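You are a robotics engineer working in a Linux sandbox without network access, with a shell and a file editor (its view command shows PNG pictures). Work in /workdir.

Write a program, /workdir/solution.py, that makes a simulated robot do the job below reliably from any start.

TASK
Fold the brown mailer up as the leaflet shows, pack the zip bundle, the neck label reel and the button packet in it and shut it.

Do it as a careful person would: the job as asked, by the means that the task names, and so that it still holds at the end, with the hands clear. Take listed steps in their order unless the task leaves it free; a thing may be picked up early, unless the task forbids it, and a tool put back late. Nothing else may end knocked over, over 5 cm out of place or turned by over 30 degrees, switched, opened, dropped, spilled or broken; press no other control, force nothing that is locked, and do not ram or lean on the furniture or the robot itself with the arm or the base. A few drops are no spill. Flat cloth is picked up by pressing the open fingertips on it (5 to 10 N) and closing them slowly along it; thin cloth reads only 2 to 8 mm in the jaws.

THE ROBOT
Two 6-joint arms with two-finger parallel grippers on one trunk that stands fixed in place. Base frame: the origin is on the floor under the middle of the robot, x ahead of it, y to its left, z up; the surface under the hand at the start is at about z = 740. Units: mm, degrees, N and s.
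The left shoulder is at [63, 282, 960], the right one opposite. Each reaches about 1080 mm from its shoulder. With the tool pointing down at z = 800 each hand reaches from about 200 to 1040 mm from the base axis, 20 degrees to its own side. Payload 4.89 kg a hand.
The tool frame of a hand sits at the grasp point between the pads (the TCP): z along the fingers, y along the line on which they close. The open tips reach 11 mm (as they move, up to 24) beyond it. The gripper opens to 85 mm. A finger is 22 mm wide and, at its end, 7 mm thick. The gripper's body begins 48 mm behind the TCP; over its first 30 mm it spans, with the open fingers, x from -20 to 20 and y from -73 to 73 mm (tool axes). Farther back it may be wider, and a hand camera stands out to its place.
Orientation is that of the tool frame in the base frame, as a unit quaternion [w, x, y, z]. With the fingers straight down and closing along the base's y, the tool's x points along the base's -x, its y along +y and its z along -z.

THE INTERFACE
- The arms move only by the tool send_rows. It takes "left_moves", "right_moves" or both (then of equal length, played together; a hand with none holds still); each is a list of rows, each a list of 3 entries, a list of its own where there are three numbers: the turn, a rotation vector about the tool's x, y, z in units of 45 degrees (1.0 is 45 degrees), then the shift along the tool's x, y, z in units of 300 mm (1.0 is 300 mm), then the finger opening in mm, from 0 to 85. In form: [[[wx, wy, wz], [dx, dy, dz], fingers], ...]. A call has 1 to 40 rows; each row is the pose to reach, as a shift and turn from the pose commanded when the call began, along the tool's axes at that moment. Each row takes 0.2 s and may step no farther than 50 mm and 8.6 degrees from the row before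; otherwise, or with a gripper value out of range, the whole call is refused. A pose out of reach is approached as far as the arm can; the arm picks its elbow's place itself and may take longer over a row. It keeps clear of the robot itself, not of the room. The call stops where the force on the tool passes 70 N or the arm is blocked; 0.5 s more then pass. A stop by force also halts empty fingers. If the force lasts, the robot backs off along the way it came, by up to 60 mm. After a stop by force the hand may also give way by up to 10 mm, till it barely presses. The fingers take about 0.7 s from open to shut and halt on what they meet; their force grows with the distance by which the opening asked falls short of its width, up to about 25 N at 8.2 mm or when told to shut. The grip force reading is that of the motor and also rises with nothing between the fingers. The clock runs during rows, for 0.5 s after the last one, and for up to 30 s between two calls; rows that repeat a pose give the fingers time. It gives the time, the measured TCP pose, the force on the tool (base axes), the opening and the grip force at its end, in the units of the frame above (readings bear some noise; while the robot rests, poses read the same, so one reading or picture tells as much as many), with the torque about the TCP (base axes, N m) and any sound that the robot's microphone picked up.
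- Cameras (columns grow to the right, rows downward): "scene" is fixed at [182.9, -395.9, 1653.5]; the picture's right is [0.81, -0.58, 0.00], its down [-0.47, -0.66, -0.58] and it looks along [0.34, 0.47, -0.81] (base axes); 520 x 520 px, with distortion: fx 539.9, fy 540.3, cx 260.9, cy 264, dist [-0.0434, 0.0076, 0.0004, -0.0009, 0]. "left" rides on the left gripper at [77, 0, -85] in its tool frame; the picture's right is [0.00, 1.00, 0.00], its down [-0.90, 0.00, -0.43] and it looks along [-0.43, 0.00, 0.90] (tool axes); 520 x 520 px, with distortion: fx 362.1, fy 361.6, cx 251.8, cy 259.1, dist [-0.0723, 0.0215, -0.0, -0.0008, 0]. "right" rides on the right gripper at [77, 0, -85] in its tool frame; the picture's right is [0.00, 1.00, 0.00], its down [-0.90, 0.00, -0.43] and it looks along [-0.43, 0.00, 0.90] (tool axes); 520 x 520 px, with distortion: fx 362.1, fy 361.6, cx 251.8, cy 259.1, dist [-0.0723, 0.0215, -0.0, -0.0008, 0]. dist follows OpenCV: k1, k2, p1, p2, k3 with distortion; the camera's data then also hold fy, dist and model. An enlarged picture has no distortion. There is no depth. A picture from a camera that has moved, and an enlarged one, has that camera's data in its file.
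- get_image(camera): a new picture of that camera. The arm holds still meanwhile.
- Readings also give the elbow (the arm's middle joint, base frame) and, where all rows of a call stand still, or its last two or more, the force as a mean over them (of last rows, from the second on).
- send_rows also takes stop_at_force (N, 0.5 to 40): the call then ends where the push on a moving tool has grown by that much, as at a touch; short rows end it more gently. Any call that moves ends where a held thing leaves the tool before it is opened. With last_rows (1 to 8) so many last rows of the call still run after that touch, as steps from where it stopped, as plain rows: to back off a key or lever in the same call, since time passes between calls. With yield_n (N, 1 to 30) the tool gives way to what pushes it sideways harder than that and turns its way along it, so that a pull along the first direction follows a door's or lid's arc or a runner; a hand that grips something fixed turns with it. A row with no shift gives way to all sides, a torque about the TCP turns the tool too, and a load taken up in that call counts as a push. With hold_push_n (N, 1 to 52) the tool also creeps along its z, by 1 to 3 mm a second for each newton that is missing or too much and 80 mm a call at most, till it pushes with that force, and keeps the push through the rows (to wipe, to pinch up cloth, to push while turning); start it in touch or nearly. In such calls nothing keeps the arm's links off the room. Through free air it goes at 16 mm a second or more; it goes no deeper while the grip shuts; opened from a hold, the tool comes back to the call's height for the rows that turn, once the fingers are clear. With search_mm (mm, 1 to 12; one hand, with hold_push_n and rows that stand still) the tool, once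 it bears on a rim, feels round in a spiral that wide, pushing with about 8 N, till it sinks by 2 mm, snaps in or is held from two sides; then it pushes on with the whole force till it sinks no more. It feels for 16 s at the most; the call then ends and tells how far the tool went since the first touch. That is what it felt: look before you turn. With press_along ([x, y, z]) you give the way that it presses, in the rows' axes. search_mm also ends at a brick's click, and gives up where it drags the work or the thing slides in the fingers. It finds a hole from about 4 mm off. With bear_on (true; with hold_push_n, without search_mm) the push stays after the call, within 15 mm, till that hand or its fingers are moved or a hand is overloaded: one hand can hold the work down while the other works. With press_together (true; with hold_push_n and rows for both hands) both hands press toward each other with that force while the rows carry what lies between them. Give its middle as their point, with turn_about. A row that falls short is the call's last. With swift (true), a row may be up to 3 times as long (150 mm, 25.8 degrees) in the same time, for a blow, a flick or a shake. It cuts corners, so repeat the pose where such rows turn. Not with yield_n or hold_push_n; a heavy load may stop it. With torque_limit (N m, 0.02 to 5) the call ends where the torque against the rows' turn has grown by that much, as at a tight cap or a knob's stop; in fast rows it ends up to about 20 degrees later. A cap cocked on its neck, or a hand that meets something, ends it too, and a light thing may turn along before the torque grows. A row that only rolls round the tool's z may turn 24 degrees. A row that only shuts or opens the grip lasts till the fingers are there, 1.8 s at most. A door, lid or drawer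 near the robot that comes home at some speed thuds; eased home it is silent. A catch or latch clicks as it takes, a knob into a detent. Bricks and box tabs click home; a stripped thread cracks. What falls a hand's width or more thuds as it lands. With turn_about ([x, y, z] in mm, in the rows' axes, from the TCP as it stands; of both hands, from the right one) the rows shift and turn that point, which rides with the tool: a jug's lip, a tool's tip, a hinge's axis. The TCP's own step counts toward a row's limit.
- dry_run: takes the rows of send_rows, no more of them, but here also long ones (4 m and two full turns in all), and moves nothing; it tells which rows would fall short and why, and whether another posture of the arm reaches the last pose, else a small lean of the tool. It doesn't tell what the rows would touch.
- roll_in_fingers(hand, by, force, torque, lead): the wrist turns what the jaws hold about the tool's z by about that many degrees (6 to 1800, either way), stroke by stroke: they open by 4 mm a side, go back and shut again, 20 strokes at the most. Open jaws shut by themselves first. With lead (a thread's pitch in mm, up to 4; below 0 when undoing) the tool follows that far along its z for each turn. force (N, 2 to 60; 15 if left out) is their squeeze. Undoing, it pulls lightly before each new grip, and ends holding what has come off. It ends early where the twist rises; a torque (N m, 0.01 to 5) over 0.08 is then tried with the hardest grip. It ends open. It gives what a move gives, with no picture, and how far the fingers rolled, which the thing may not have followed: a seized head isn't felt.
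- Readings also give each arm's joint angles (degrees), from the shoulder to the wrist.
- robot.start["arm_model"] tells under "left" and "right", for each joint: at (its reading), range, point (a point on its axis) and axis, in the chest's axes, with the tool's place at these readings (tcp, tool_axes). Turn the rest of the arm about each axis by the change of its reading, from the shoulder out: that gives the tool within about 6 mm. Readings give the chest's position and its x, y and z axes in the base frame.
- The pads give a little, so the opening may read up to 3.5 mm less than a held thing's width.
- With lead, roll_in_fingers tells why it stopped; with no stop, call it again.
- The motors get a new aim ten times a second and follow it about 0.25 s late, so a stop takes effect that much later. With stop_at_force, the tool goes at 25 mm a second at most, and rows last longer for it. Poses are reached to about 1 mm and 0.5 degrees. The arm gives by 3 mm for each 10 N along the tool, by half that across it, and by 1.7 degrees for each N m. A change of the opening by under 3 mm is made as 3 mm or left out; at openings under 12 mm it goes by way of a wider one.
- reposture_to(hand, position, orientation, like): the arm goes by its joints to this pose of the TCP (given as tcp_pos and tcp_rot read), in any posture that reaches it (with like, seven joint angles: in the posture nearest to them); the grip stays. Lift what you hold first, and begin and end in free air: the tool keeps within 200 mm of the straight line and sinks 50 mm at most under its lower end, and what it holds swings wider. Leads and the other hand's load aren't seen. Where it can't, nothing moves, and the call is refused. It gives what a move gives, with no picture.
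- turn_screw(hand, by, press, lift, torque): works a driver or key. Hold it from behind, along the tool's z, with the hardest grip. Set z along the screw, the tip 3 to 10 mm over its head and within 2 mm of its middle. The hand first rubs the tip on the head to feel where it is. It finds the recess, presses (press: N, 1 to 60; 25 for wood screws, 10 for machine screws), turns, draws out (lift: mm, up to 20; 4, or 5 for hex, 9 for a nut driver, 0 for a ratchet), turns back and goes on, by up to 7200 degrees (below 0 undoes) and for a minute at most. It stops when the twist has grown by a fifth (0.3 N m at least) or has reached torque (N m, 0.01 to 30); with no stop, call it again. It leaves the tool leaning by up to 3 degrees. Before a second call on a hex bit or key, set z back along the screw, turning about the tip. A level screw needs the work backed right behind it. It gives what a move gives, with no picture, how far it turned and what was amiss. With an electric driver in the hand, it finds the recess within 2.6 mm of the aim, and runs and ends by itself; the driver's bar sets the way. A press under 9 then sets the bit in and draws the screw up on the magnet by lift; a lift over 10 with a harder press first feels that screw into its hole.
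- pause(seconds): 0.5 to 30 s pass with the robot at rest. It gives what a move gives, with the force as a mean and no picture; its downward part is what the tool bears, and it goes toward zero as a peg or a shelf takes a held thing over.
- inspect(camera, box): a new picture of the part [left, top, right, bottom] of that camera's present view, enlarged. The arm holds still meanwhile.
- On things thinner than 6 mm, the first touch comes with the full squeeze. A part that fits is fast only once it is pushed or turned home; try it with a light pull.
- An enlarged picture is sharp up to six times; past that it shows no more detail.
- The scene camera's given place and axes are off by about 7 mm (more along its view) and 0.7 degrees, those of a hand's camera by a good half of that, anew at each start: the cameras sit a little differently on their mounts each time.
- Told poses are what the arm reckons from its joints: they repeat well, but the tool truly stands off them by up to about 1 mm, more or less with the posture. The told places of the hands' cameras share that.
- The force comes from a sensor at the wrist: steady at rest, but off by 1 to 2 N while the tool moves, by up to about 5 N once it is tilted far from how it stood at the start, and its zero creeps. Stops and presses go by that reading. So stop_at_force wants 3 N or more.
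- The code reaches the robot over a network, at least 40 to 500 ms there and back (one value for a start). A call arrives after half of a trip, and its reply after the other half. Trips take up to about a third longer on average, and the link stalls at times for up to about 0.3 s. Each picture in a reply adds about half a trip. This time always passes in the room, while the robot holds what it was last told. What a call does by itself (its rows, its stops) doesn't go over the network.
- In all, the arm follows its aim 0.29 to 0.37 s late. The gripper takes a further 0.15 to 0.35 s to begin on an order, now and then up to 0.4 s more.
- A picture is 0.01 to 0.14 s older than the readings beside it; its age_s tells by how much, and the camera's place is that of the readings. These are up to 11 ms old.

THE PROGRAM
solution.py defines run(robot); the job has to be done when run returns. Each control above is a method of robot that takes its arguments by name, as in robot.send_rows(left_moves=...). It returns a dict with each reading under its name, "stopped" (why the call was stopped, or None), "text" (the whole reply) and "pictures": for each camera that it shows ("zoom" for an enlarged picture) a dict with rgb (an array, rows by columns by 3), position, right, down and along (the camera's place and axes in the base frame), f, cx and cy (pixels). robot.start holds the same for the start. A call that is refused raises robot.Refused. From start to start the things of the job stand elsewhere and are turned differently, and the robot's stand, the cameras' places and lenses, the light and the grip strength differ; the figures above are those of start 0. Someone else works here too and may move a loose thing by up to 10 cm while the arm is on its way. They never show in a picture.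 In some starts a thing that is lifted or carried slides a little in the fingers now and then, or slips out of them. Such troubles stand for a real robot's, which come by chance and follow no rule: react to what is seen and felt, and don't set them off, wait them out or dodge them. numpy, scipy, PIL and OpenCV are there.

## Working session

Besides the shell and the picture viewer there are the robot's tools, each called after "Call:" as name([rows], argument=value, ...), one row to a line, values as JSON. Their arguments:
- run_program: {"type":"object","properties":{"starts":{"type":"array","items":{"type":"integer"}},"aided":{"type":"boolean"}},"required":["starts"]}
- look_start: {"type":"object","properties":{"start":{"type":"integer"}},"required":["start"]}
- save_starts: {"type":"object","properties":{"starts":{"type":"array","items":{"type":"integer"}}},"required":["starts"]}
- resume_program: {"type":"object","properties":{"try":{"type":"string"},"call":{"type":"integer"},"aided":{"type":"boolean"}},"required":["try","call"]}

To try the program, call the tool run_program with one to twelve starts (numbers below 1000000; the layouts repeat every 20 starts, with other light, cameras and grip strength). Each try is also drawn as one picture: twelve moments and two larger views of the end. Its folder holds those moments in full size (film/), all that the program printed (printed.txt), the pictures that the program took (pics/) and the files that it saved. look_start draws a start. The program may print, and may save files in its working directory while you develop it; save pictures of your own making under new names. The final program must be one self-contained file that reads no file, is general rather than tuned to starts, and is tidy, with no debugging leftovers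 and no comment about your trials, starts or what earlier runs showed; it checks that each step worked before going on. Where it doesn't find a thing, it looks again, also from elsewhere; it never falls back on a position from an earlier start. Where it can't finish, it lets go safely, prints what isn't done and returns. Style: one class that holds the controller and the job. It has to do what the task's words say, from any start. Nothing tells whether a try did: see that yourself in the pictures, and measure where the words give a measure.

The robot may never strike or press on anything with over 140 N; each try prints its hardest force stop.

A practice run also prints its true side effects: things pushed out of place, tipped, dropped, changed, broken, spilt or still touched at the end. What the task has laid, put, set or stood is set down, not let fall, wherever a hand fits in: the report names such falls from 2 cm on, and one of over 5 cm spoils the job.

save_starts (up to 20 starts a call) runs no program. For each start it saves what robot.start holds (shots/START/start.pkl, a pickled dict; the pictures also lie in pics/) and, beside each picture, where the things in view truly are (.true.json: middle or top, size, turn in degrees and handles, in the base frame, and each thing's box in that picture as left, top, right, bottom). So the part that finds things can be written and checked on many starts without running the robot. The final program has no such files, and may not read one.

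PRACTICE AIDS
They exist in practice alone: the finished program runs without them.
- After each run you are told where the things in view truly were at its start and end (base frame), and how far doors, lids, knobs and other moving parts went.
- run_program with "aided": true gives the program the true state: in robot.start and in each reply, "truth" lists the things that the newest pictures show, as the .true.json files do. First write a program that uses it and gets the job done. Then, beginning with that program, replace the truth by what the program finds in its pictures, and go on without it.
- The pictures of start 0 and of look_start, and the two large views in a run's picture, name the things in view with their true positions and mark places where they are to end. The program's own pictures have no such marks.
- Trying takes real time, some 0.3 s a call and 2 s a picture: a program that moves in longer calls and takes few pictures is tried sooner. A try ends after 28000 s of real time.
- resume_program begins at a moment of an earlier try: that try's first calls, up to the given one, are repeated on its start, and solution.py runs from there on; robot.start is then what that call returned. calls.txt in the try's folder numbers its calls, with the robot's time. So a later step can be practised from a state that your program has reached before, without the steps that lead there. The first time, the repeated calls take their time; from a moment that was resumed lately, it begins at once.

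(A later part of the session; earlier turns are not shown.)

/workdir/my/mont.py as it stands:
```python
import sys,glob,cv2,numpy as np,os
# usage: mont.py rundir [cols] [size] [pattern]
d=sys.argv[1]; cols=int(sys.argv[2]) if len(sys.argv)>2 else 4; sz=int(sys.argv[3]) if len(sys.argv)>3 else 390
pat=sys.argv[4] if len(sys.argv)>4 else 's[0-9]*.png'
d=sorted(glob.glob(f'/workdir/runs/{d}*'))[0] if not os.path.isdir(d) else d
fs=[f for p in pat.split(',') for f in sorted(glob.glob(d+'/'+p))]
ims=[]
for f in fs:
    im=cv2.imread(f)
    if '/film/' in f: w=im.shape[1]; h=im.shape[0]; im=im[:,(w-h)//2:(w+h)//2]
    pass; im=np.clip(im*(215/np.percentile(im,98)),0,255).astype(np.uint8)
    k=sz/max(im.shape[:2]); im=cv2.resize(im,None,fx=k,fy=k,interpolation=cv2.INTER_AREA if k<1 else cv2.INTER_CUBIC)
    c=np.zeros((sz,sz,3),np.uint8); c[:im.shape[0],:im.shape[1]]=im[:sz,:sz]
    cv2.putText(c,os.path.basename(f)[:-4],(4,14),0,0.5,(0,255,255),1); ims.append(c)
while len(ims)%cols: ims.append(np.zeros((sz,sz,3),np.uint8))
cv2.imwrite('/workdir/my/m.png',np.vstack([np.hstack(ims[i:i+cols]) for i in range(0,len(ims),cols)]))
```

```bash
cd /workdir; cat runs/019*/log.txt | cut -c1-250; python3 my/mont.py 019 4 390; tail -n 1 runs/019*/calls.txt
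```

```text
== back t=51
pinch | l p[-63.1  36.4  65.4] e[-0.2  0.2  0.6] F[-1.3 -0.1  0.3] o3.0 c [-1. -0.  2.] -94.0 f=82
lifted | l p[-63.4  55.  100.7] e[-0.5  0.1  0.7] F[-1.8 -0.8 -1. ] o3.0 | r p[ 262.5 -119.7  142.7] e[-0.8 -0.5 -1. ] F[-2.7 -3.6 -0.7] o0.0 c [-2.  3. 44.] -90.0 f=79 lI=3 lO=2 lT=4
  look lift [-2.  3. 44.] -90.0 13 f=79 lI=3 lO=2 lT=4
under | r p[261.9 -74.6  22.9] e[-1.4 -0.4 -0.8] F[-2.8 -3.5 -0.9] o0.0 c [-2.  3. 44.] -90.0 f=79 lI=3 lO=2 lT=4
lowered | l p[-63.4  36.4  65.7] e[-0.5  0.2  0.9] F[-1.5  0.2  1. ] o3.3 | r p[261.9 -74.8  22.8] e[-1.4 -0.6 -0.9] F[-2.1 -4.  -1.1] o0.0 c [-1. -1.  7.] -90.0 f=87
released | l p[-72.1  35.9 124.6] e[-0.8 -0.3  0.4] F[-1.   0.1 -0.9] o35.9 | r p[261.8 -74.6  22.9] e[-1.5 -0.4 -0.8] F[-2.7 -4.5 -0.6] o0.0 c [-2.  0.  7.] -90.0 f=83
press | l p[-2.7  0.5 25.8] e[0. 0. 0.] F[-8.   1.7 44.2] o0.0 c [-2.  0.  1.] -90.0 b=7 f=83 Lid=5
  look held [-2.  0.  1.] -90.0 0 b=7 f=83 Lid=5
30 | r p[230.9 -74.6 111.1] e[-1.9 -0.4 -0.6] F[-1.4 -5.3 -3.2] o0.0 c [-2.  0.  1.] -90.0 b=28 f=83 Lid=11 tFlap=2
60 | r p[149.1 -74.1 186.2] e[-1.1  0.1 -1. ] F[-1.4 -3.3 -1.9] o0.0 c [-2.  0.  1.] -90.0 b=60 f=83 Lid=10 tFlap=2
80 | r p[ 81.6 -73.8 208.6] e[-1.   0.4 -0.5] F[-1.  -4.  -1.7] o0.0 c [-2.  0.  1.] -90.0 b=80 f=83 Lid=10 tFlap=2
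  look b80 [-2.  0.  1.] -90.0 0 b=80 f=83 Lid=10 tFlap=2
rel | r p[247.3 -77.6  63.4] e[-1.  -0.8 -0.9] F[-2.  -3.1  0.2] o0.0 c [-2.  0.  1.] -90.0 b=34 f=83
press | l p[  1.  164.1  17.5] e[0. 0. 0.] F[-9.6 -3.7 44.3] o85.5 c [0. 0. 2.] -89.0 f=83
top | r p[-62.7 -76.4 116.1] e[-0.4  0.4  1.8] F[-0.2 -2.9  0.8] o0.0 c [0. 0. 2.] -89.0 f=83 lbe=-2 Lid=13
  look b140 [0. 0. 2.] -89.0 0 f=83 lbe=-2 Lid=13 rbe=-2
held | r p[-62.9 -76.8 116.1] e[-0.5  0.   1.8] F[-1.7 -2.2  1.1] o0.0 c [0. 0. 2.] -89.0 f=83 lbe=-4 Lid=11 rbe=-4
rel | r p[141.1 -76.7 169.3] e[-0.1  0.2  0.2] F[-2.  -2.  -0.5] o0.0 c [0. 0. 2.] -89.0 b=79 f=83
  look bdone [0. 0. 1.] -89.0 0 b=79 f=83
== ears right t=130
pinch | l p[-62.5  35.7  65.2] e[ 0.4 -0.5  0.4] F[-0.9 -0.5  0. ] o3.0 c [0. 0. 2.] -89.0 b=79 f=82
held | l p[-55.8  36.   65.6] e[ 0.5 -0.2  2.2] F[-1.4  0.   5.7] o3.0 c [0. 0. 1.] -89.0 b=79 f=88
be40 | r p[  41.5 -146.7   44.4] e[-0.2 -2.2  1.8] F[-0.1 -6.6 -0.1] o0.0 c [-1.  1.  3.] -89.0 b=90 f=90 rbe=29 rLidWing=4
be100 | r p[   8.  -101.5   50. ] e[-1.1  0.1  1.5] F[-1.  -3.5  1.3] o0.0 c [0. 2. 2.] -88.0 b=83 f=88 rbe=96 rLidWing=11
be155 | r p[ 19.8 -65.2  49. ] e[-1.4 -0.3  1. ] F[-1.3 -2.7  1.4] o0.0 c [0. 2. 1.] -88.0 b=74 f=88 rbe=145 rLidWing=11
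  look be [0. 2. 1.] -88.0 0 b=74 f=88 rbe=145 rLidWing=11
rel | r p[ -84.1 -132.    58.3] e[-1.3  0.2  2.4] F[-0.3 -1.   0. ] o0.0 c [0. 1. 1.] -89.0 b=72 f=88 rbe=83
fe80 | r p[ -19.6 -115.7   59. ] e[-1.5  0.2  1.8] F[-2.5 -2.  -0.5] o0.0 c [1. 2. 1.] -88.0 b=72 f=88 rbe=83 rfe=75 rLidWing=11
fe152 | r p[-21.5 -68.1  59.1] e[-0.6  0.2  1.5] F[ 0.4 -1.5 -1.2] o0.0 c [0. 2. 2.] -89.0 b=72 f=88 rbe=83 rfe=150 rLidWing=11
  look fe [0. 2. 1.] -89.0 0 b=72 f=88 rbe=83 rfe=150 rLidWing=11
  look ears [0. 2. 2.] -89.0 0 b=72 f=88 rbe=83 rfe=86
== side right t=165
lifted | l p[-56.   47.9  82.6] e[0.3 0.1 0.2] F[-2.4 -0.6 -0.1] o3.0 | r p[  -1.8 -287.6   85.6] e[-1.8  0.1  2.6] F[-1.6 -2.1 -1.4] o0.0 c [ 0.  3. 24.] -89.0 b=72 f=87 lO=2 lT=3 rbe=83 rfe=86
under | r p[  -1.9 -238.1   25.7] e[-1.9 -0.3  2.7] F[-1.8 -5.7 -0.7] o0.0 c [-1.  4. 24.] -89.0 b=72 f=87 lO=2 lT=3 rbe=83 rfe=86
lowered | l p[-55.8  36.2  65.2] e[0.5 0.  1.8] F[-1.7  1.5  3.3] o3.0 | r p[  -2.2 -237.8   25.4] e[-2.2 -0.   2.4] F[-2.7 -3.6 -0.9] o0.0 c [0. 1. 2.] -89.0 b=72 f=88 rbe=83 rfe=86 rI=5 rO=10 rT=6
40 | l p[-55.8  36.2  65.2] e[0.5 0.  1.8] F[-1.2  0.5  3.6] o3.0 | r p[  -1.7 -205.7  100.3] e[-1.7 -0.   2.2] F[-2.3 -2.6 -1.1] o0.0 c [1. 1. 2.] -89.0 b=72 f=88 rbe=83 rfe=86 rI=8 rLidWing=11 rO=38 rT=9
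90 | l p[-55.8  36.3  65.1] e[0.5 0.1 1.7] F[-1.7  0.5  4.1] o3.0 | r p[  -0.6 -120.3  128.4] e[-0.6  0.6  2.2] F[-1.4 -2.6  0.1] o50.0 c [0. 2. 2.] -89.0 b=72 f=88 rbe=89 rfe=90 rI=6 rLidWing=11 rO=90 rT=7
  look up [0. 2. 2.] -89.0 0 b=72 f=88 rbe=90 rfe=90 rI=6 rLidWing=11 rO=90 rT=7
roll90 | l p[-55.9  36.4  65.1] e[0.4 0.2 1.7] F[-2.   1.5  4.7] o3.0 | r p[ -0.4 -83.   92.6] e[-0.4 -0.   2.2] F[-0.9 -1.4  1.9] o44.4 c [0. 2. 1.] -89.0 b=71 f=88 rbe=91 rfe=89 rI=18 rLidWing=11 rO=88 rT=66
  look r90 [0. 2. 1.] -89.0 0 b=71 f=88 rbe=91 rfe=89 rI=18 rLidWing=11 rO=88 rT=67
roll165 | l p[-55.9  35.8  65. ] e[ 0.3 -0.4  1.6] F[-1.9 -0.5  4. ] o3.0 | r p[ -0.7 -82.7  56.2] e[-0.7  1.3  4.6] F[0.4 4.1 8.3] o24.1 c [0. 1. 1.] -89.0 b=71 f=88 rbe=89 rfe=89 rI=108 rLidWing=11 rO=89 rT=52
  look r165 [0. 1. 1.] -89.0 0 b=71 f=88 rbe=89 rfe=89 rI=108 rLidWing=11 rO=89 rT=52
shut | l p[-55.7  35.2  65.2] e[ 0.5 -1.   1.8] F[-1.4 -3.1  4. ] o3.3 | r p[ -1.  -89.7  52.5] e[-1.   0.1  3.5] F[-0.5  0.1  6. ] o9.6 c [0. 0. 1.] -89.0 b=70 f=88 rbe=90 rfe=90 rI=124 rLidWing=11 rO=90 rT=55
no click
open | l p[-55.7  35.2  65.2] e[ 0.5 -1.   1.8] F[-2.1 -3.1  4. ] o3.3 | r p[ -0.9 -88.1  54.2] e[-0.9  1.7  5.2] F[-1.1  4.7  4.2] o31.1 c [0. 0. 1.] -89.0 b=70 f=88 rbe=89 rfe=90 rI=118 rLidWing=11 rO=90 rT=43
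  look done [0. 1. 1.] -89.0 0 b=70 f=83 rbe=83 rfe=86 rI=68 rLidWing=11 rO=51 rT=35
80 194.3 s inspect
```

View /workdir/my/m.png

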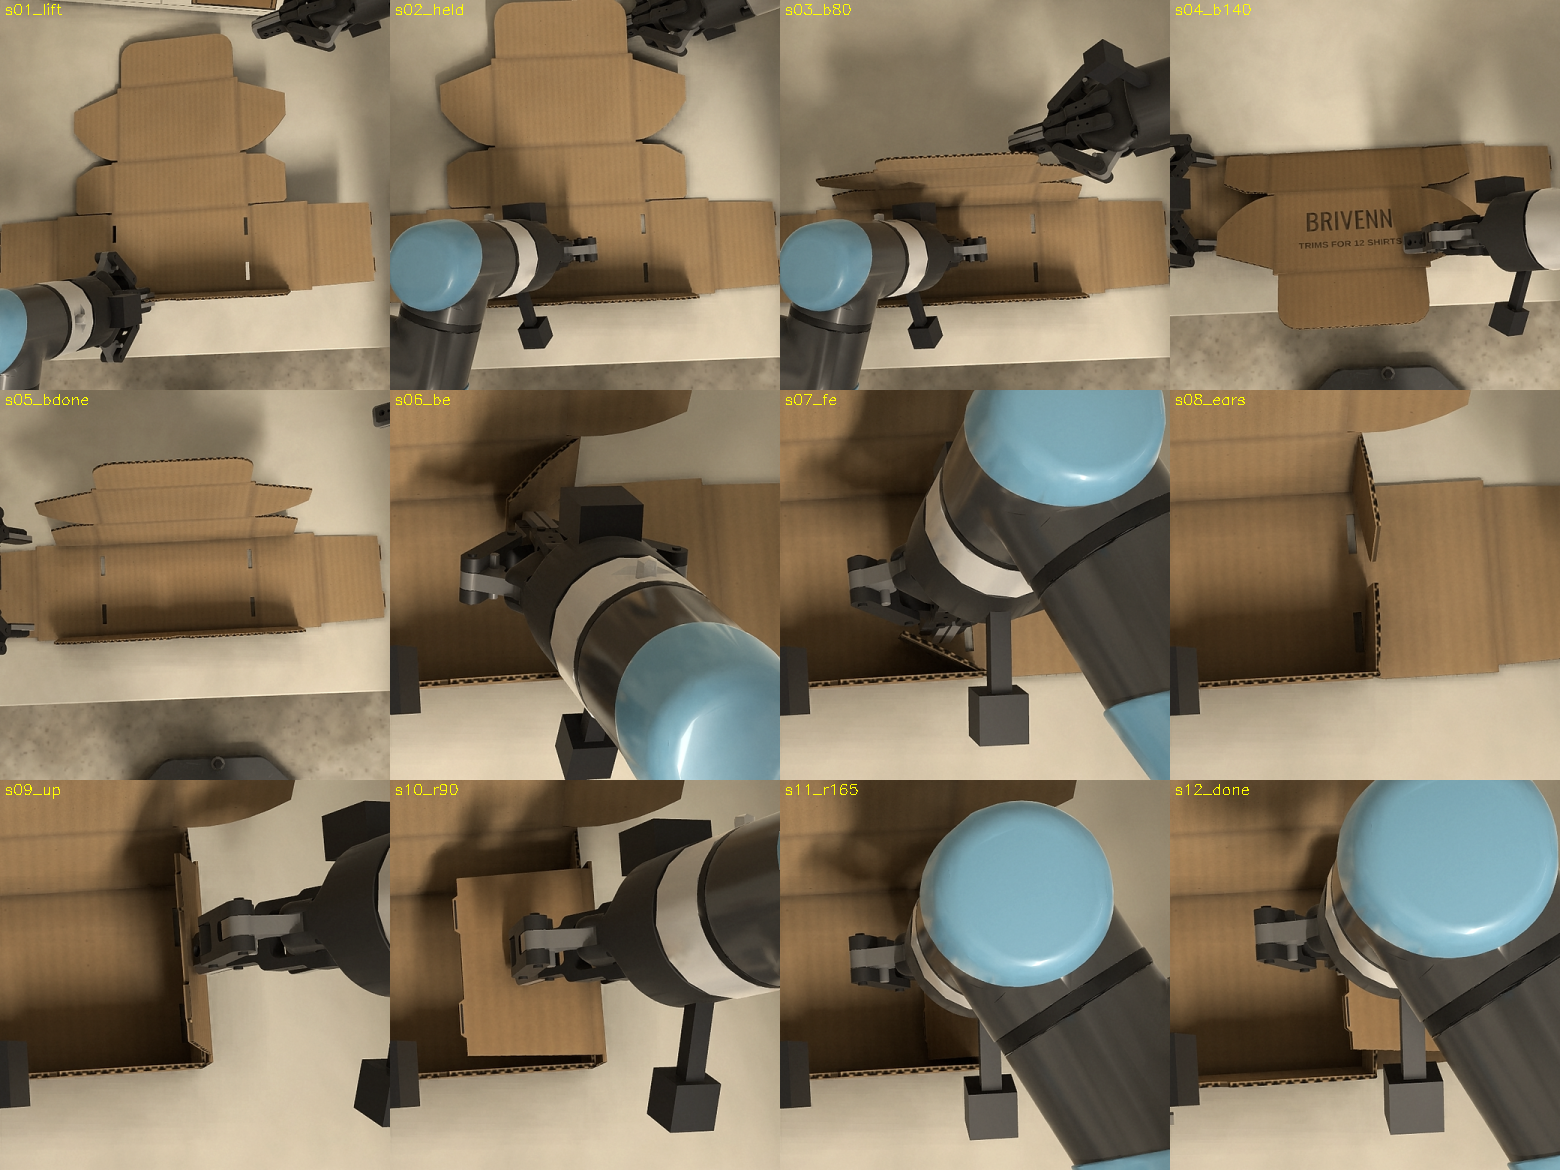

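```bash
cd /workdir; ls; ls my
```

```text
my
pics
runs
shots
solution.py
start0
blank.png
e1.py
e2.py
e3.py
e4.py
e5.py
g1.py
g2.py
g3.py
geo.py
leaf.png
lib.py
m.png
mk.sh
mock.py
model.py
mont.py
r1.png
r1.py
rect.py
scenes0.png
scenes12.png
scenes18.png
scenes6.png
st.py
tab.py
tops.png
tops.py
u.py
x1.py
x2.py
```

```bash
cd /workdir/my; cat lib.py; cat st.py; cat x1.py x2.py; cat mk.sh
```

```text
import numpy as np, cv2
from scipy.spatial.transform import Rotation as Rot
HANDS=('left','right')
LOG=open('log.txt','w',buffering=1)
_p=print
def print(*a): _p(*a,file=LOG)
np.set_printoptions(suppress=True,precision=1,linewidth=200)
def rot(axis,deg):
    a=np.array(axis,float); return Rot.from_rotvec(a/np.linalg.norm(a)*np.radians(deg)).as_matrix()
def unit(v):
    v=np.array(v,float); return v/np.linalg.norm(v)
def frame(z,x):
    z=unit(z); x=np.array(x,float); x=unit(x-z*(x@z)); return np.stack([x,np.cross(z,x),z],1)
DOWN=frame([0,0,-1],[-1,0,0])
def ang(Ra,Rb): return np.degrees(Rot.from_matrix(Ra.T@Rb).magnitude())
def split(R):
    z=R[:,2]; a=np.cross([0,0,-1.],z); n=np.linalg.norm(a); sw=a/max(n,1e-9)*np.arctan2(n,-z[2])
    x=Rot.from_rotvec(-sw).apply(R[:,0]); return np.array([sw[0],sw[1],np.arctan2(-x[1],-x[0])])
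def join(a): return Rot.from_rotvec([a[0],a[1],0]).as_matrix()@Rot.from_rotvec([0,0,a[2]]).as_matrix()@DOWN
def between(Ra,Rb,f): return join(split(Ra)*(1-f)+split(Rb)*f)
def turn(Ra,Rb): return sum(ang(between(Ra,Rb,f),between(Ra,Rb,f+.25)) for f in (0,.25,.5,.75))
class Bot:
    def __init__(s,robot):
        s.robot=robot; s.r=robot.start; s.cmd={}; s.grip={}; s.T={}
        for h in HANDS:
            s.sync(h); s.grip[h]=float(np.clip(s.r[h+'_opening'],0,85))
            if s.grip[h]<5: s.grip[h]=0
        s.take(s.r); s.n=0
    def take(s,r):
        if 'left_tcp_pos' in r: s.r=r
        t=r.get('truth')
        if t:
            if isinstance(t,dict): t=t['things']
            for x in t: s.T[x['name'].replace('brown mailer ','')]=x
            s.seen=[x['name'].replace('brown mailer ','') for x in t]
        return r
    def pose(s,h):
        q=s.r[h+'_tcp_rot']; return np.array(s.r[h+'_tcp_pos'],float),Rot.from_quat([q[1],q[2],q[3],q[0]]).as_matrix()
    def force(s,h): return np.array(s.r[h+'_force'])
    def sync(s,h): s.cmd[h]=s.pose(h)
    def go(s,left=None,right=None,v=150,w=40,**kw):
        # each: list of (p,R,g)
        W={h:x for h,x in (('left',left),('right',right)) if x is not None}
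        n=max(len(x) for x in W.values())
        cur={h:(*s.cmd[h],s.grip[h]) for h in W}; rows={h:[] for h in W}
        for i in range(n):
            nxt={}
            for h,x in W.items():
                t=x[min(i,len(x)-1)]; t=list(t)+[None]*(3-len(t))
                nxt[h]=tuple(cur[h][j] if t[j] is None else t[j] for j in range(3))
            k=max(1,*[int(np.ceil(max(np.linalg.norm(nxt[h][0]-cur[h][0])/(v*.2),turn(nxt[h][1],cur[h][1])/(w*.2))-1e-6)) for h in W])
            for h in W:
                for j in range(1,k+1):
                    f=j/k; rows[h].append((cur[h][0]+f*(np.array(nxt[h][0])-cur[h][0]),between(cur[h][1],nxt[h][1],f),nxt[h][2]))
            cur={h:(np.array(nxt[h][0],float),nxt[h][1],nxt[h][2]) for h in W}
        N=len(next(iter(rows.values())))
        for a in range(0,N,40):
            args={}; st=dict(s.cmd)
            for h in W:
                p0,R0=s.cmd[h]
                args[h+'_moves']=[[(Rot.from_matrix(R0.T@R).as_rotvec()/(np.pi/4)).tolist(),(R0.T@(p-p0)/300).tolist(),float(g)] for p,R,g in rows[h][a:a+40]]
            r=s.take(s.robot.send_rows(**args,**kw))
            for h in W:
                p,R,g=rows[h][a:a+40][-1]; s.cmd[h]=(p,R); s.grip[h]=g
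                if r['stopped']:
                    m=s.pose(h); pts=[st[h]]+[x[:2] for x in rows[h][a:a+40]]; best=None
                    for (pa,Ra),(pb,Rb) in zip(pts,pts[1:]):
                        d=pb-pa; f=np.clip((m[0]-pa)@d/max(d@d,1e-9),0,1); q=pa+f*d; e=np.linalg.norm(q-m[0])
                        if best is None or e<best[0]: best=(e,q,Ra@Rot.from_rotvec(f*Rot.from_matrix(Ra.T@Rb).as_rotvec()).as_matrix())
                    s.cmd[h]=best[1:]
                elif 'hold_push_n' in kw or 'yield_n' in kw: s.sync(h)
            if r['stopped']:
                
                if 'changed by as' not in r['stopped']: print('STOP',r['stopped'][:200])
                break
        return r
    def snap(s,name,cam,box=None):
        r=s.take(s.robot.inspect(camera=cam,box=box) if box is not None else s.robot.get_image(camera=cam))
        p=r['pictures']['zoom' if box is not None else cam]
        s.n+=1
        cv2.imwrite(f's{s.n:02d}_{name}.png',p['rgb'][:,:,::-1]); return p
    def log(s,tag='',hs=HANDS):
        M=s.RM.T
        print(tag,*[f"| {h[0]} p{M@(s.pose(h)[0]-s.c)} e{M@(s.pose(h)[0]-s.cmd[h][0])} F{M@s.force(h)} o{s.r[h+'_opening']}" for h in hs if h],'c',(M@(np.array(s.T['brown mailer']['centre'])-s.c)).round(),s.T['brown mailer']['yaw'],s.angs())
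    def angs(s):
        sh=lambda k:''.join({'wing':'Wing','wall':'','lid':'Lid','flap':'Flap','ear':'e','outer':'O','inner':'I','top':'T'}.get(w,w[0]) for w in k.split())
        return ' '.join(f"{sh(k)}={s.T[k]['now']:.0f}" for k in sorted(s.seen) if 'now' in s.T[k] and abs(s.T[k]['now'])>1.5)
    def mframe(s):
        c=np.array(s.T['brown mailer']['centre'],float); a0=np.radians(s.T['brown mailer']['yaw']+90)
        s.c=np.array([c[0],c[1],740.]); s.a=a0; s.RM=rot([0,0,1],np.degrees(a0))
    def P(s,u,v,z): return s.c+s.RM@np.array([u,v,z],float)
    def tip(s,p,z=(0,0,-1),x=(-1,0,0),g=0,off=(0,0,24)):
        R=s.RM@frame(z,x); return (s.P(*p)-R@np.array(off,float),R,g)
    def angles(s,tag=''):
        sh=lambda k:''.join(w[0] if w not in('wing','wall','lid','flap') else w[:2] for w in k.split())
        m=s.T['brown mailer']
        print(tag,'ANG',m['centre'],m['yaw'],m['tilt'],{k:round(s.T[k]['now']) for k in s.seen if 'now' in s.T[k] and abs(s.T[k]['now'])>0.5})
    def hold(s,h,p,z,x,g=0,F=30):
        off=(0,0,24 if g<10 else 11 if g>80 else 22)
        s.go(**{h:[s.tip((*p,110),z,x,g,off),s.tip((*p,14),z,x,g,off)]})
        s.go(**{h:[s.tip((*p,-5),z,x,g,off)]},v=10,stop_at_force=8)
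        s.go(**{h:[(None,)]*5},hold_push_n=F,bear_on=True)
    def fing(s,p,d,lean,side=1):
        # tip edge at p, finger leaning outward (along d) by lean; side=1: camera on the outer side
        d=np.array(d,float); t=np.radians(lean); f=d*np.sin(t)+np.array([0,0,np.cos(t)])
        return s.tip(p,-f,d*side,0,(-11*side,0,23.8))
    def now(s,k): return s.T[k]['now']
Z=np.array([0,0,1.])
def sd(a): return np.sin(np.radians(a))
def cd(a): return np.cos(np.radians(a))
def tipz(g): return 23.8-(56.75-np.sqrt(57**2-(g/2-5.3)**2))
U=np.array([1.,0,0]); V=np.array([0,1.,0])
def lean(u=0,v=0): return -unit([np.tan(np.radians(u)),np.tan(np.radians(v)),1])
def tag(b,t):
    if type(b.robot).__name__=='Mock': b.robot.tag=t
    print('==',t,'t=%.0f'%b.r['time'])
def need(b,ok):
    if not ok and type(b.robot).__name__!='Mock': raise SystemExit
def look(b,name,cam='scene',half=150,c=(0,0,60)):
    if not hasattr(b,'cam'): b.cam=(b.robot.start.get('pictures') or {}).get('scene') or b.take(b.robot.get_image(camera='scene'))['pictures']['scene']
    P=b.cam
    d=b.P(*c)-np.array(P['position']); z=d@P['along']; x=P['cx']+P['f']*(d@P['right'])/z; y=P['cy']+P['f']*(d@P['down'])/z; k=P['f']*half/z
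    b.snap(name,'scene',[int(x-k),int(y-k),int(x+k),int(y+k)]); m=b.T['brown mailer']
    print('  look',name,b.RM.T@(np.array(m['centre'])-b.c),m['yaw'],m['tilt'],b.angs())
def press(b,h,p,z,x,g=0,F=45,high=110):
    off=(0,0,tipz(g))
    b.go(**{h:[b.tip((*p,high),z,x,g,off),b.tip((*p,14),z,x,g,off)]},v=200)
    b.go(**{h:[b.tip((*p,-5),z,x,g,off)]},v=12,stop_at_force=8)
    b.go(**{h:[(None,)]*5},hold_push_n=F,bear_on=True,press_along=(-b.cmd[h][1][2]).tolist()); b.log('press',[h])
def up(b,h,d=100,g=None,v=200):
    p,R=b.cmd[h]; b.go(**{h:[(p+Z*d,R,g)]},v=v)
def unpress(b,h,d=100):
    up(b,h,d+12); b.sync(h)

def mir(P): return P+[(u,-v) for u,v in P[::-1]]
PAN={'floor':(None,None,None,mir([(-54,93),(54,93)])),
 'front':('floor',(-54,0),(-1,0),mir([(-54,90),(-125,90)])),
 'back':('floor',(54,0),(1,0),mir([(54,90),(125,90)])),
 'lid':('back',(125,0),(1,0),mir([(125,82),(229.6,82)])),
 'tuck':('lid',(229.6,0),(1,0),mir([(229.6,78),(276,78),(290,72),(296,58)]))}
for s,n in ((1,'l'),(-1,'r')):
    f=lambda P:[(u,s*v) for u,v in P]
    ear=[(57,90),(123,90),(121.5,115),(107,140),(57,140)]
    PAN[n+'fe']=('front',(0,90*s),(0,s),f([(-u,v) for u,v in ear]))
    PAN[n+'be']=('back',(0,90*s),(0,s),f(ear))
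    PAN[n+'wing']=('lid',(0,82*s),(0,s),f([(127,82),(223,82),(202,145),(172,145),(150,125),(135,102)]))
    PAN[n+'o']=('floor',(0,93.3*s),(0,s),f([(-56,93.3),(56,93.3),(56,164.2),(-56,164.2)]))
    PAN[n+'t']=(n+'o',(0,164.2*s),(0,s),f([(-54,164.2),(54,164.2),(54,171.2),(-54,171.2)]))
    PAN[n+'i']=(n+'t',(0,171.2*s),(0,s),f([(-52,171.2),(52,171.2),(49,240),(-49,240)]))
def frames(A):
    F={'floor':(np.eye(3),np.array([0,0,1.4]))}
    for n,(par,hp,d,P) in PAN.items():
        if par is None: continue
        R0,t0=F[par]; a=A.get(n,A.get(n[0]+'t',0) if n[1:]=='i' else 0)
        Rj=rot(np.cross([*d,0],[0,0,1]),a); hp=np.array([*hp,0.])
        F[n]=(R0@Rj,R0@(hp-Rj@hp)+t0)
    return F
def spot(name,A,uv):
    # a point on the outer face of a panel and that face's normal
    R,t=frames(A)[name]; return R@np.array([*uv,-1.4])+t,-R[:,2]
def against(b,p,n,z,x,g=0,finger=0):
    # fingertip bearing on the plane through p with normal n; finger = side of the tool's y that touches (0: both, shut)
    R=frame(z,x); t=tipz(g); sides=(finger,) if finger else (1,-1)
    Q=np.array([(i,s*(g/2+j),t-k) for i in(-11,11) for s in sides for j,k in((0,0),(4.8,0),(12,6.5))])@R.T
    c=R@np.array([0,finger*(g/2+2.4),t])
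    return b.P(*(p-c-n*((Q-c)@n).min())),b.RM@R,g
def chk(b,T,A,lab=''):
    if mock(b):
        import model
        print('   chk',lab,model.fmt(model.clear(b.RM.T@(T[0]-b.c),b.RM.T@T[1],T[2],A,lim=8)))
    return T
def backz(b): return max([b.T[k]['centre'][2] for k in b.seen if k in ('lid','tuck flap','right lid wing','left lid wing')] or [999])
def mock(b): return type(b.robot).__name__=='Mock'
def refresh(b):
    if not mock(b): b.mframe()
def drag(b,h,c,a):
    tag(b,'drag'); T=lambda z:b.tip((0,0,z),-Z,-U,85,(0,0,tipz(85)))
    b.go(**{h:[T(100),T(12)]},v=250)
    b.go(**{h:[T(-5)]},v=12,stop_at_force=6); up(b,h,-14); b.log('press',[h])
    z=b.cmd[h][0][2]; b.c=np.array([*c,740.]); b.RM=rot(Z,a); p,R,g=T(0); p[2]=z
    b.go(**{h:[(p,R,g)]},v=45,w=15); b.log('moved',[h]); up(b,h,40); b.log('up',[h]); refresh(b)
def front_wall(b):
    tag(b,'front'); R=['right']
    h=np.array([-54,-40,1.4]); L=71
    def face(phi,r): return h+r*(-U*cd(phi)+Z*sd(phi))-1.4*(U*sd(phi)+Z*cd(phi))
    def push(phi,l=28,s=16):
        f=lean(-l,0)
        if l>=90-phi+12: return b.tip(face(phi,L-12),f,-V,0,(0,-4.8*sg,23.8))
        return b.tip(face(phi,L),f,-V,0,(0,-11*sg,23.8-s))
    sg=-np.sign(frame(lean(-28,0),-V)[0,1])
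    press(b,'left',(21,0),lean(17,17),V,high=45)
    b.snap('edge','scene',[220,300,300,380])
    p,Rr,g=push(0); u=b.RM@U
    b.go(right=[(p-u*14+Z*100,Rr,0),(p-u*14,Rr,0)],v=250); b.log('down',R)
    b.go(right=[push(a) for a in (0,5,10,15,20)],v=40); b.log('20')
    b.go(right=[push(a) for a in (30,40,50,60)],v=60); b.log('60')
    need(b,mock(b) or b.now('front wall')>40)
    b.go(right=[push(a) for a in np.linspace(70,142,8)],v=80); b.log('top',R)
    b.take(b.robot.pause(seconds=12)); b.log('held',R)
    b.go(right=[push(a) for a in np.linspace(130,75,6)],v=100)
    p,Rr=b.cmd['right']; b.go(right=[(p-u*15,Rr),(p+b.RM@np.array([0,-150,120]),Rr)],v=250); b.log('rel',R)
    unpress(b,'left',100); refresh(b)
def wallpose(b,h,phi,v,g,roll=0,about=0,dz=0,depth=30,side=15):
    # hand on the front wall standing at phi, fingers reaching depth below its top; the box is rolled about the line v=about
    s=1 if h=='left' else -1; d=-U*cd(phi)+Z*sd(phi); Q=rot(U,-s*roll); o=V*s*about
    p=np.array([-54,s*v,1.4+dz])+d*(71-depth)
    return b.tip(Q@(p-o)+o,Q@-(d*cd(side)+s*V*sd(side)),Q@(s*V),g,(0,0,23.8))
def pinch(b,h,v,phi=82):
    t=wallpose(b,h,phi,v,36,depth=-25)
    b.go(**{h:[(t[0]+Z*30,t[1],36),t,wallpose(b,h,phi,v,36)]},v=200)
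    b.go(**{h:[(None,None,0)]}); b.log('pinch',[h]); need(b,b.r[h+'_opening']>1.5)
def back_wall(b):
    tag(b,'back'); R=['right']
    def A(phi,r,bend): return np.array([54+71*cd(phi)+(r-71)*cd(phi+bend)+1.4*sd(phi),-60,1.4+71*sd(phi)+(r-71)*sd(phi+bend)-1.4*cd(phi)])
    F=lambda p:b.tip(p,lean(0,-45),-U,0,(0,0,23.8))
    def push(phi,bend=8):
        if phi<=80:
            p=A(phi,200,bend)+np.array([11,0,-34]); p[2]=max(p[2],6); return F(p)
        return F(A(phi,160,bend)+11*U)
    pinch(b,'left',0+30); b.c=np.array([347+135.,60,740]); b.RM=np.eye(3)
    def wing(phi,bend=9,wb=3):
        B=dict(front=82,back=phi,lid=bend,tuck=wb); p,n=spot('tuck',B,(264,-78)); z=rot(Z,10)@lean(0,-66); R=frame(z,V)
        q=p+n*(11*abs(R[:,0]@n)+12*abs(R[:,1]@n))+z*28
        q[2]=max(q[2],14); return chk(b,b.tip(q,z,V,0,(0,0,23.8)),B,f'wing{phi}')
    out=b.RM@np.array([0,-45.,0]); t=wing(0,0,0)
    b.go(left=[wallpose(b,'left',82,30,0,roll=13,about=200)],right=[(t[0]+out+Z*120,t[1],0)],v=250); b.log('lifted')
    look(b,'lift',half=260,c=(80,0,30))
    need(b,mock(b) or backz(b)>760)
    b.go(right=[(t[0]+out,t[1]),t],v=150); b.log('under',R)
    b.go(left=[wallpose(b,'left',82,30,0)],v=60,w=15); b.log('lowered')
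    b.go(left=[(None,None,36)]); b.go(left=[wallpose(b,'left',82,30,36,depth=-30)]); b.log('released')
    need(b,mock(b) or backz(b)>750)
    press(b,'left',(0,-10),lean(-8,25),-U,high=100)
    look(b,'held',half=220,c=(60,0,60))
    for seg in ((6,12,20,30),(40,50,60),(70,80)):
        b.go(right=[wing(a) for a in seg],v=100); b.log(seg[-1],R)
    look(b,'b80',half=220,c=(60,0,60))
    need(b,mock(b) or backz(b)>800)
    t2=push(24,0)
    b.go(right=[wing(a,0,0) for a in (65,50,33)]+[wing(24,0,0),t2],v=150); b.log('rel',R)
    unpress(b,'left',100); refresh(b); press(b,'left',(0,159),lean(0,33),V,g=85,high=110)
    b.go(right=[push(a) for a in (45,60,70,80,95,110,125,139)],v=120); b.log('top',R)
    look(b,'b140',half=220,c=(0,0,60))
    b.take(b.robot.pause(seconds=12)); b.log('held',R)
    b.go(right=[push(a,0) for a in (125,110,95,80,68)],v=150); b.log('rel',R)
    p,Rr=b.cmd['right']; b.go(right=[(p+b.RM@np.array([0,-150,30.]),Rr)],v=200)
    need(b,mock(b) or b.T['back wall']['now']<100 or 'back wall' not in b.seen)
    unpress(b,'left',110); refresh(b)
    look(b,'bdone',half=220,c=(0,0,60))

def ears(b,s):
    W,H=('left','right') if s>0 else ('right','left'); n=W[0]; tag(b,'ears '+W); A=dict(front=88,back=82)
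    pinch(b,H,30); b.go(**{H:[wallpose(b,H,88,30,0,dz=-2)]}); b.log('held',[H])
    def back(a,lu,lv,wall=82):
        B={**A,n+'be':a,'back':wall}; return chk(b,against(b,*spot(n+'be',B,(76,s*128)),lean(lu,s*lv),-U),B,f'be{a}')
    def front(a,lu,lv):
        B={**A,n+'fe':a}; return chk(b,against(b,*spot(n+'fe',B,(-86,s*126)),lean(lu,s*lv),-U),B,f'fe{a}')
    off=lambda t,u,v,z:(t[0]+b.RM@np.array([u,s*v,z],float),*t[1:])
    t=back(0,6,50); b.go(**{W:[off(t,18,90,110),off(t,18,50,30),off(t,18,0,0)]},v=250)
    for seg in ([(0,6,50),(20,0,48),(40,-8,42)],[(60,-16,35),(80,-22,30),(100,-25,25)],[(120,-25,20),(140,-25,15),(155,-25,12)]):
        b.go(**{W:[back(*x) for x in seg]},v=80); b.log('be%d'%seg[-1][0],[W])
    look(b,'be',half=110,c=(0,s*70,40)); b.take(b.robot.pause(seconds=2))
    b.go(**{W:[back(120,-25,20),back(90,-22,28),back(55,-16,35)]},v=120); A[n+'be']=80
    t=front(0,0,15); p,R=b.cmd[W]
    b.go(**{W:[(p+b.RM@np.array([-10,s*30,75]),R),off(t,-15,0,65),off(t,-15,0,0)]},v=200); b.log('rel',[W])
    for seg in ([(0,0,15),(20,0,15),(40,0,15),(60,5,15),(80,10,15)],[(100,10,12),(120,10,10),(140,10,8),(152,11,8)]):
        b.go(**{W:[front(*x) for x in seg]},v=80); b.log('fe%d'%seg[-1][0],[W])
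    look(b,'fe',half=110,c=(0,s*70,40)); b.take(b.robot.pause(seconds=2))
    b.go(**{W:[front(120,10,10),front(90,10,15),front(55,5,15)]},v=120)
    p,R=b.cmd[W]; b.go(**{W:[(p+b.RM@np.array([0,s*90,40]),R)]},v=200)
    look(b,'ears',half=110,c=(0,s*70,40))
def side(b,s):
    W,H=('left','right') if s>0 else ('right','left'); n=W[0]; tag(b,'side '+W); A={'front':88,'back':82,n+'fe':90,n+'be':90}
    inner=-s
    def edge(phi,psi):
        B={**A,n+'o':phi,n+'t':psi/2}; p,_=spot(n+'i',B,(0,s*240)); T=b.tip(p,lean(0,s*45),-U,0,(0,inner*12,23.8-22))
        T[0][2]=max(T[0][2],740+6+17); return chk(b,T,B,f'edge{phi}')
    def face(phi,psi,l,g,rho=40):
        B={**A,n+'o':phi,n+'t':psi/2}; p,nn=spot(n+'i',B,(0,s*(171.2+rho)))
        if g is None:
            g=30
            for _ in range(4):
                T=against(b,p,nn,lean(0,s*l),-U,g,inner); q=b.RM.T@(T[0]+T[1]@np.array([0,-inner*g/2,tipz(g)])-b.c); g+=(94.7+0.5-s*q[1])/cd(l)
        return chk(b,against(b,p,nn,lean(0,s*l),-U,g,inner),B,f'face{phi} {psi} g{g:.0f}')
    t=edge(0,0); t=(t[0]-b.RM@V*s*12,*t[1:]); out=b.RM@V*s*50
    b.go(**{H:[wallpose(b,H,88,30,0,roll=9,about=150)],W:[(t[0]+out+Z*60,*t[1:])]},v=200); b.log('lifted')
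    b.go(**{W:[(t[0]+out,*t[1:]),t]},v=150); b.log('under',[W])
    b.go(**{H:[wallpose(b,H,88,30,0,dz=-2)]},v=60,w=15); b.log('lowered')
    b.go(**{W:[edge(a,12) for a in (12,20,30,40)]},v=100); b.log('40')
    b.go(**{W:[face(50,14,45,0),face(65,14,40,15),face(80,14,30,35),face(90,14,25,50)]},v=100); b.log('90')
    look(b,'up',half=110,c=(0,s*70,60))
    b.go(**{W:[face(90,a,25,52) for a in (30,50,70)]+[face(90,90,22,None,36)]},v=60); b.log('roll90')
    look(b,'r90',half=110,c=(0,s*70,60))
    b.go(**{W:[face(90,a,l,None,r) for a,l,r in ((105,16,36),(120,10,38),(135,5,41),(150,0,45),(165,0,48))]},v=40); b.log('roll165')
    look(b,'r165',half=110,c=(0,s*70,60))
    r=b.go(**{W:[b.tip((0,s*89.8,25),-Z,-U,0),(None,),(None,),(None,)]}); b.log('shut'); print(r['text'][-300:] if 'click' in r['text'] else 'no click')
    b.go(**{W:[(None,None,30)]}); b.log('open'); up(b,W,100)
    b.go(**{H:[(None,None,36)]}); b.go(**{H:[wallpose(b,H,88,30,36,depth=-40)]})
    look(b,'done',half=110,c=(0,s*70,60))
def run(robot):
    b=Bot(robot); b.mframe()
    try: drag(b,'left',(347+95,60),0); front_wall(b); back_wall(b); ears(b,-1); side(b,-1)
    except SystemExit: pass
def run(robot):
    b=Bot(robot); b.mframe()
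    try: back_wall(b); ears(b,-1); side(b,-1)
    except SystemExit: pass
#!/bin/bash
# concatenates the lib and an experiment into solution.py
cat /workdir/my/lib.py "$@" > /workdir/solution.py
```

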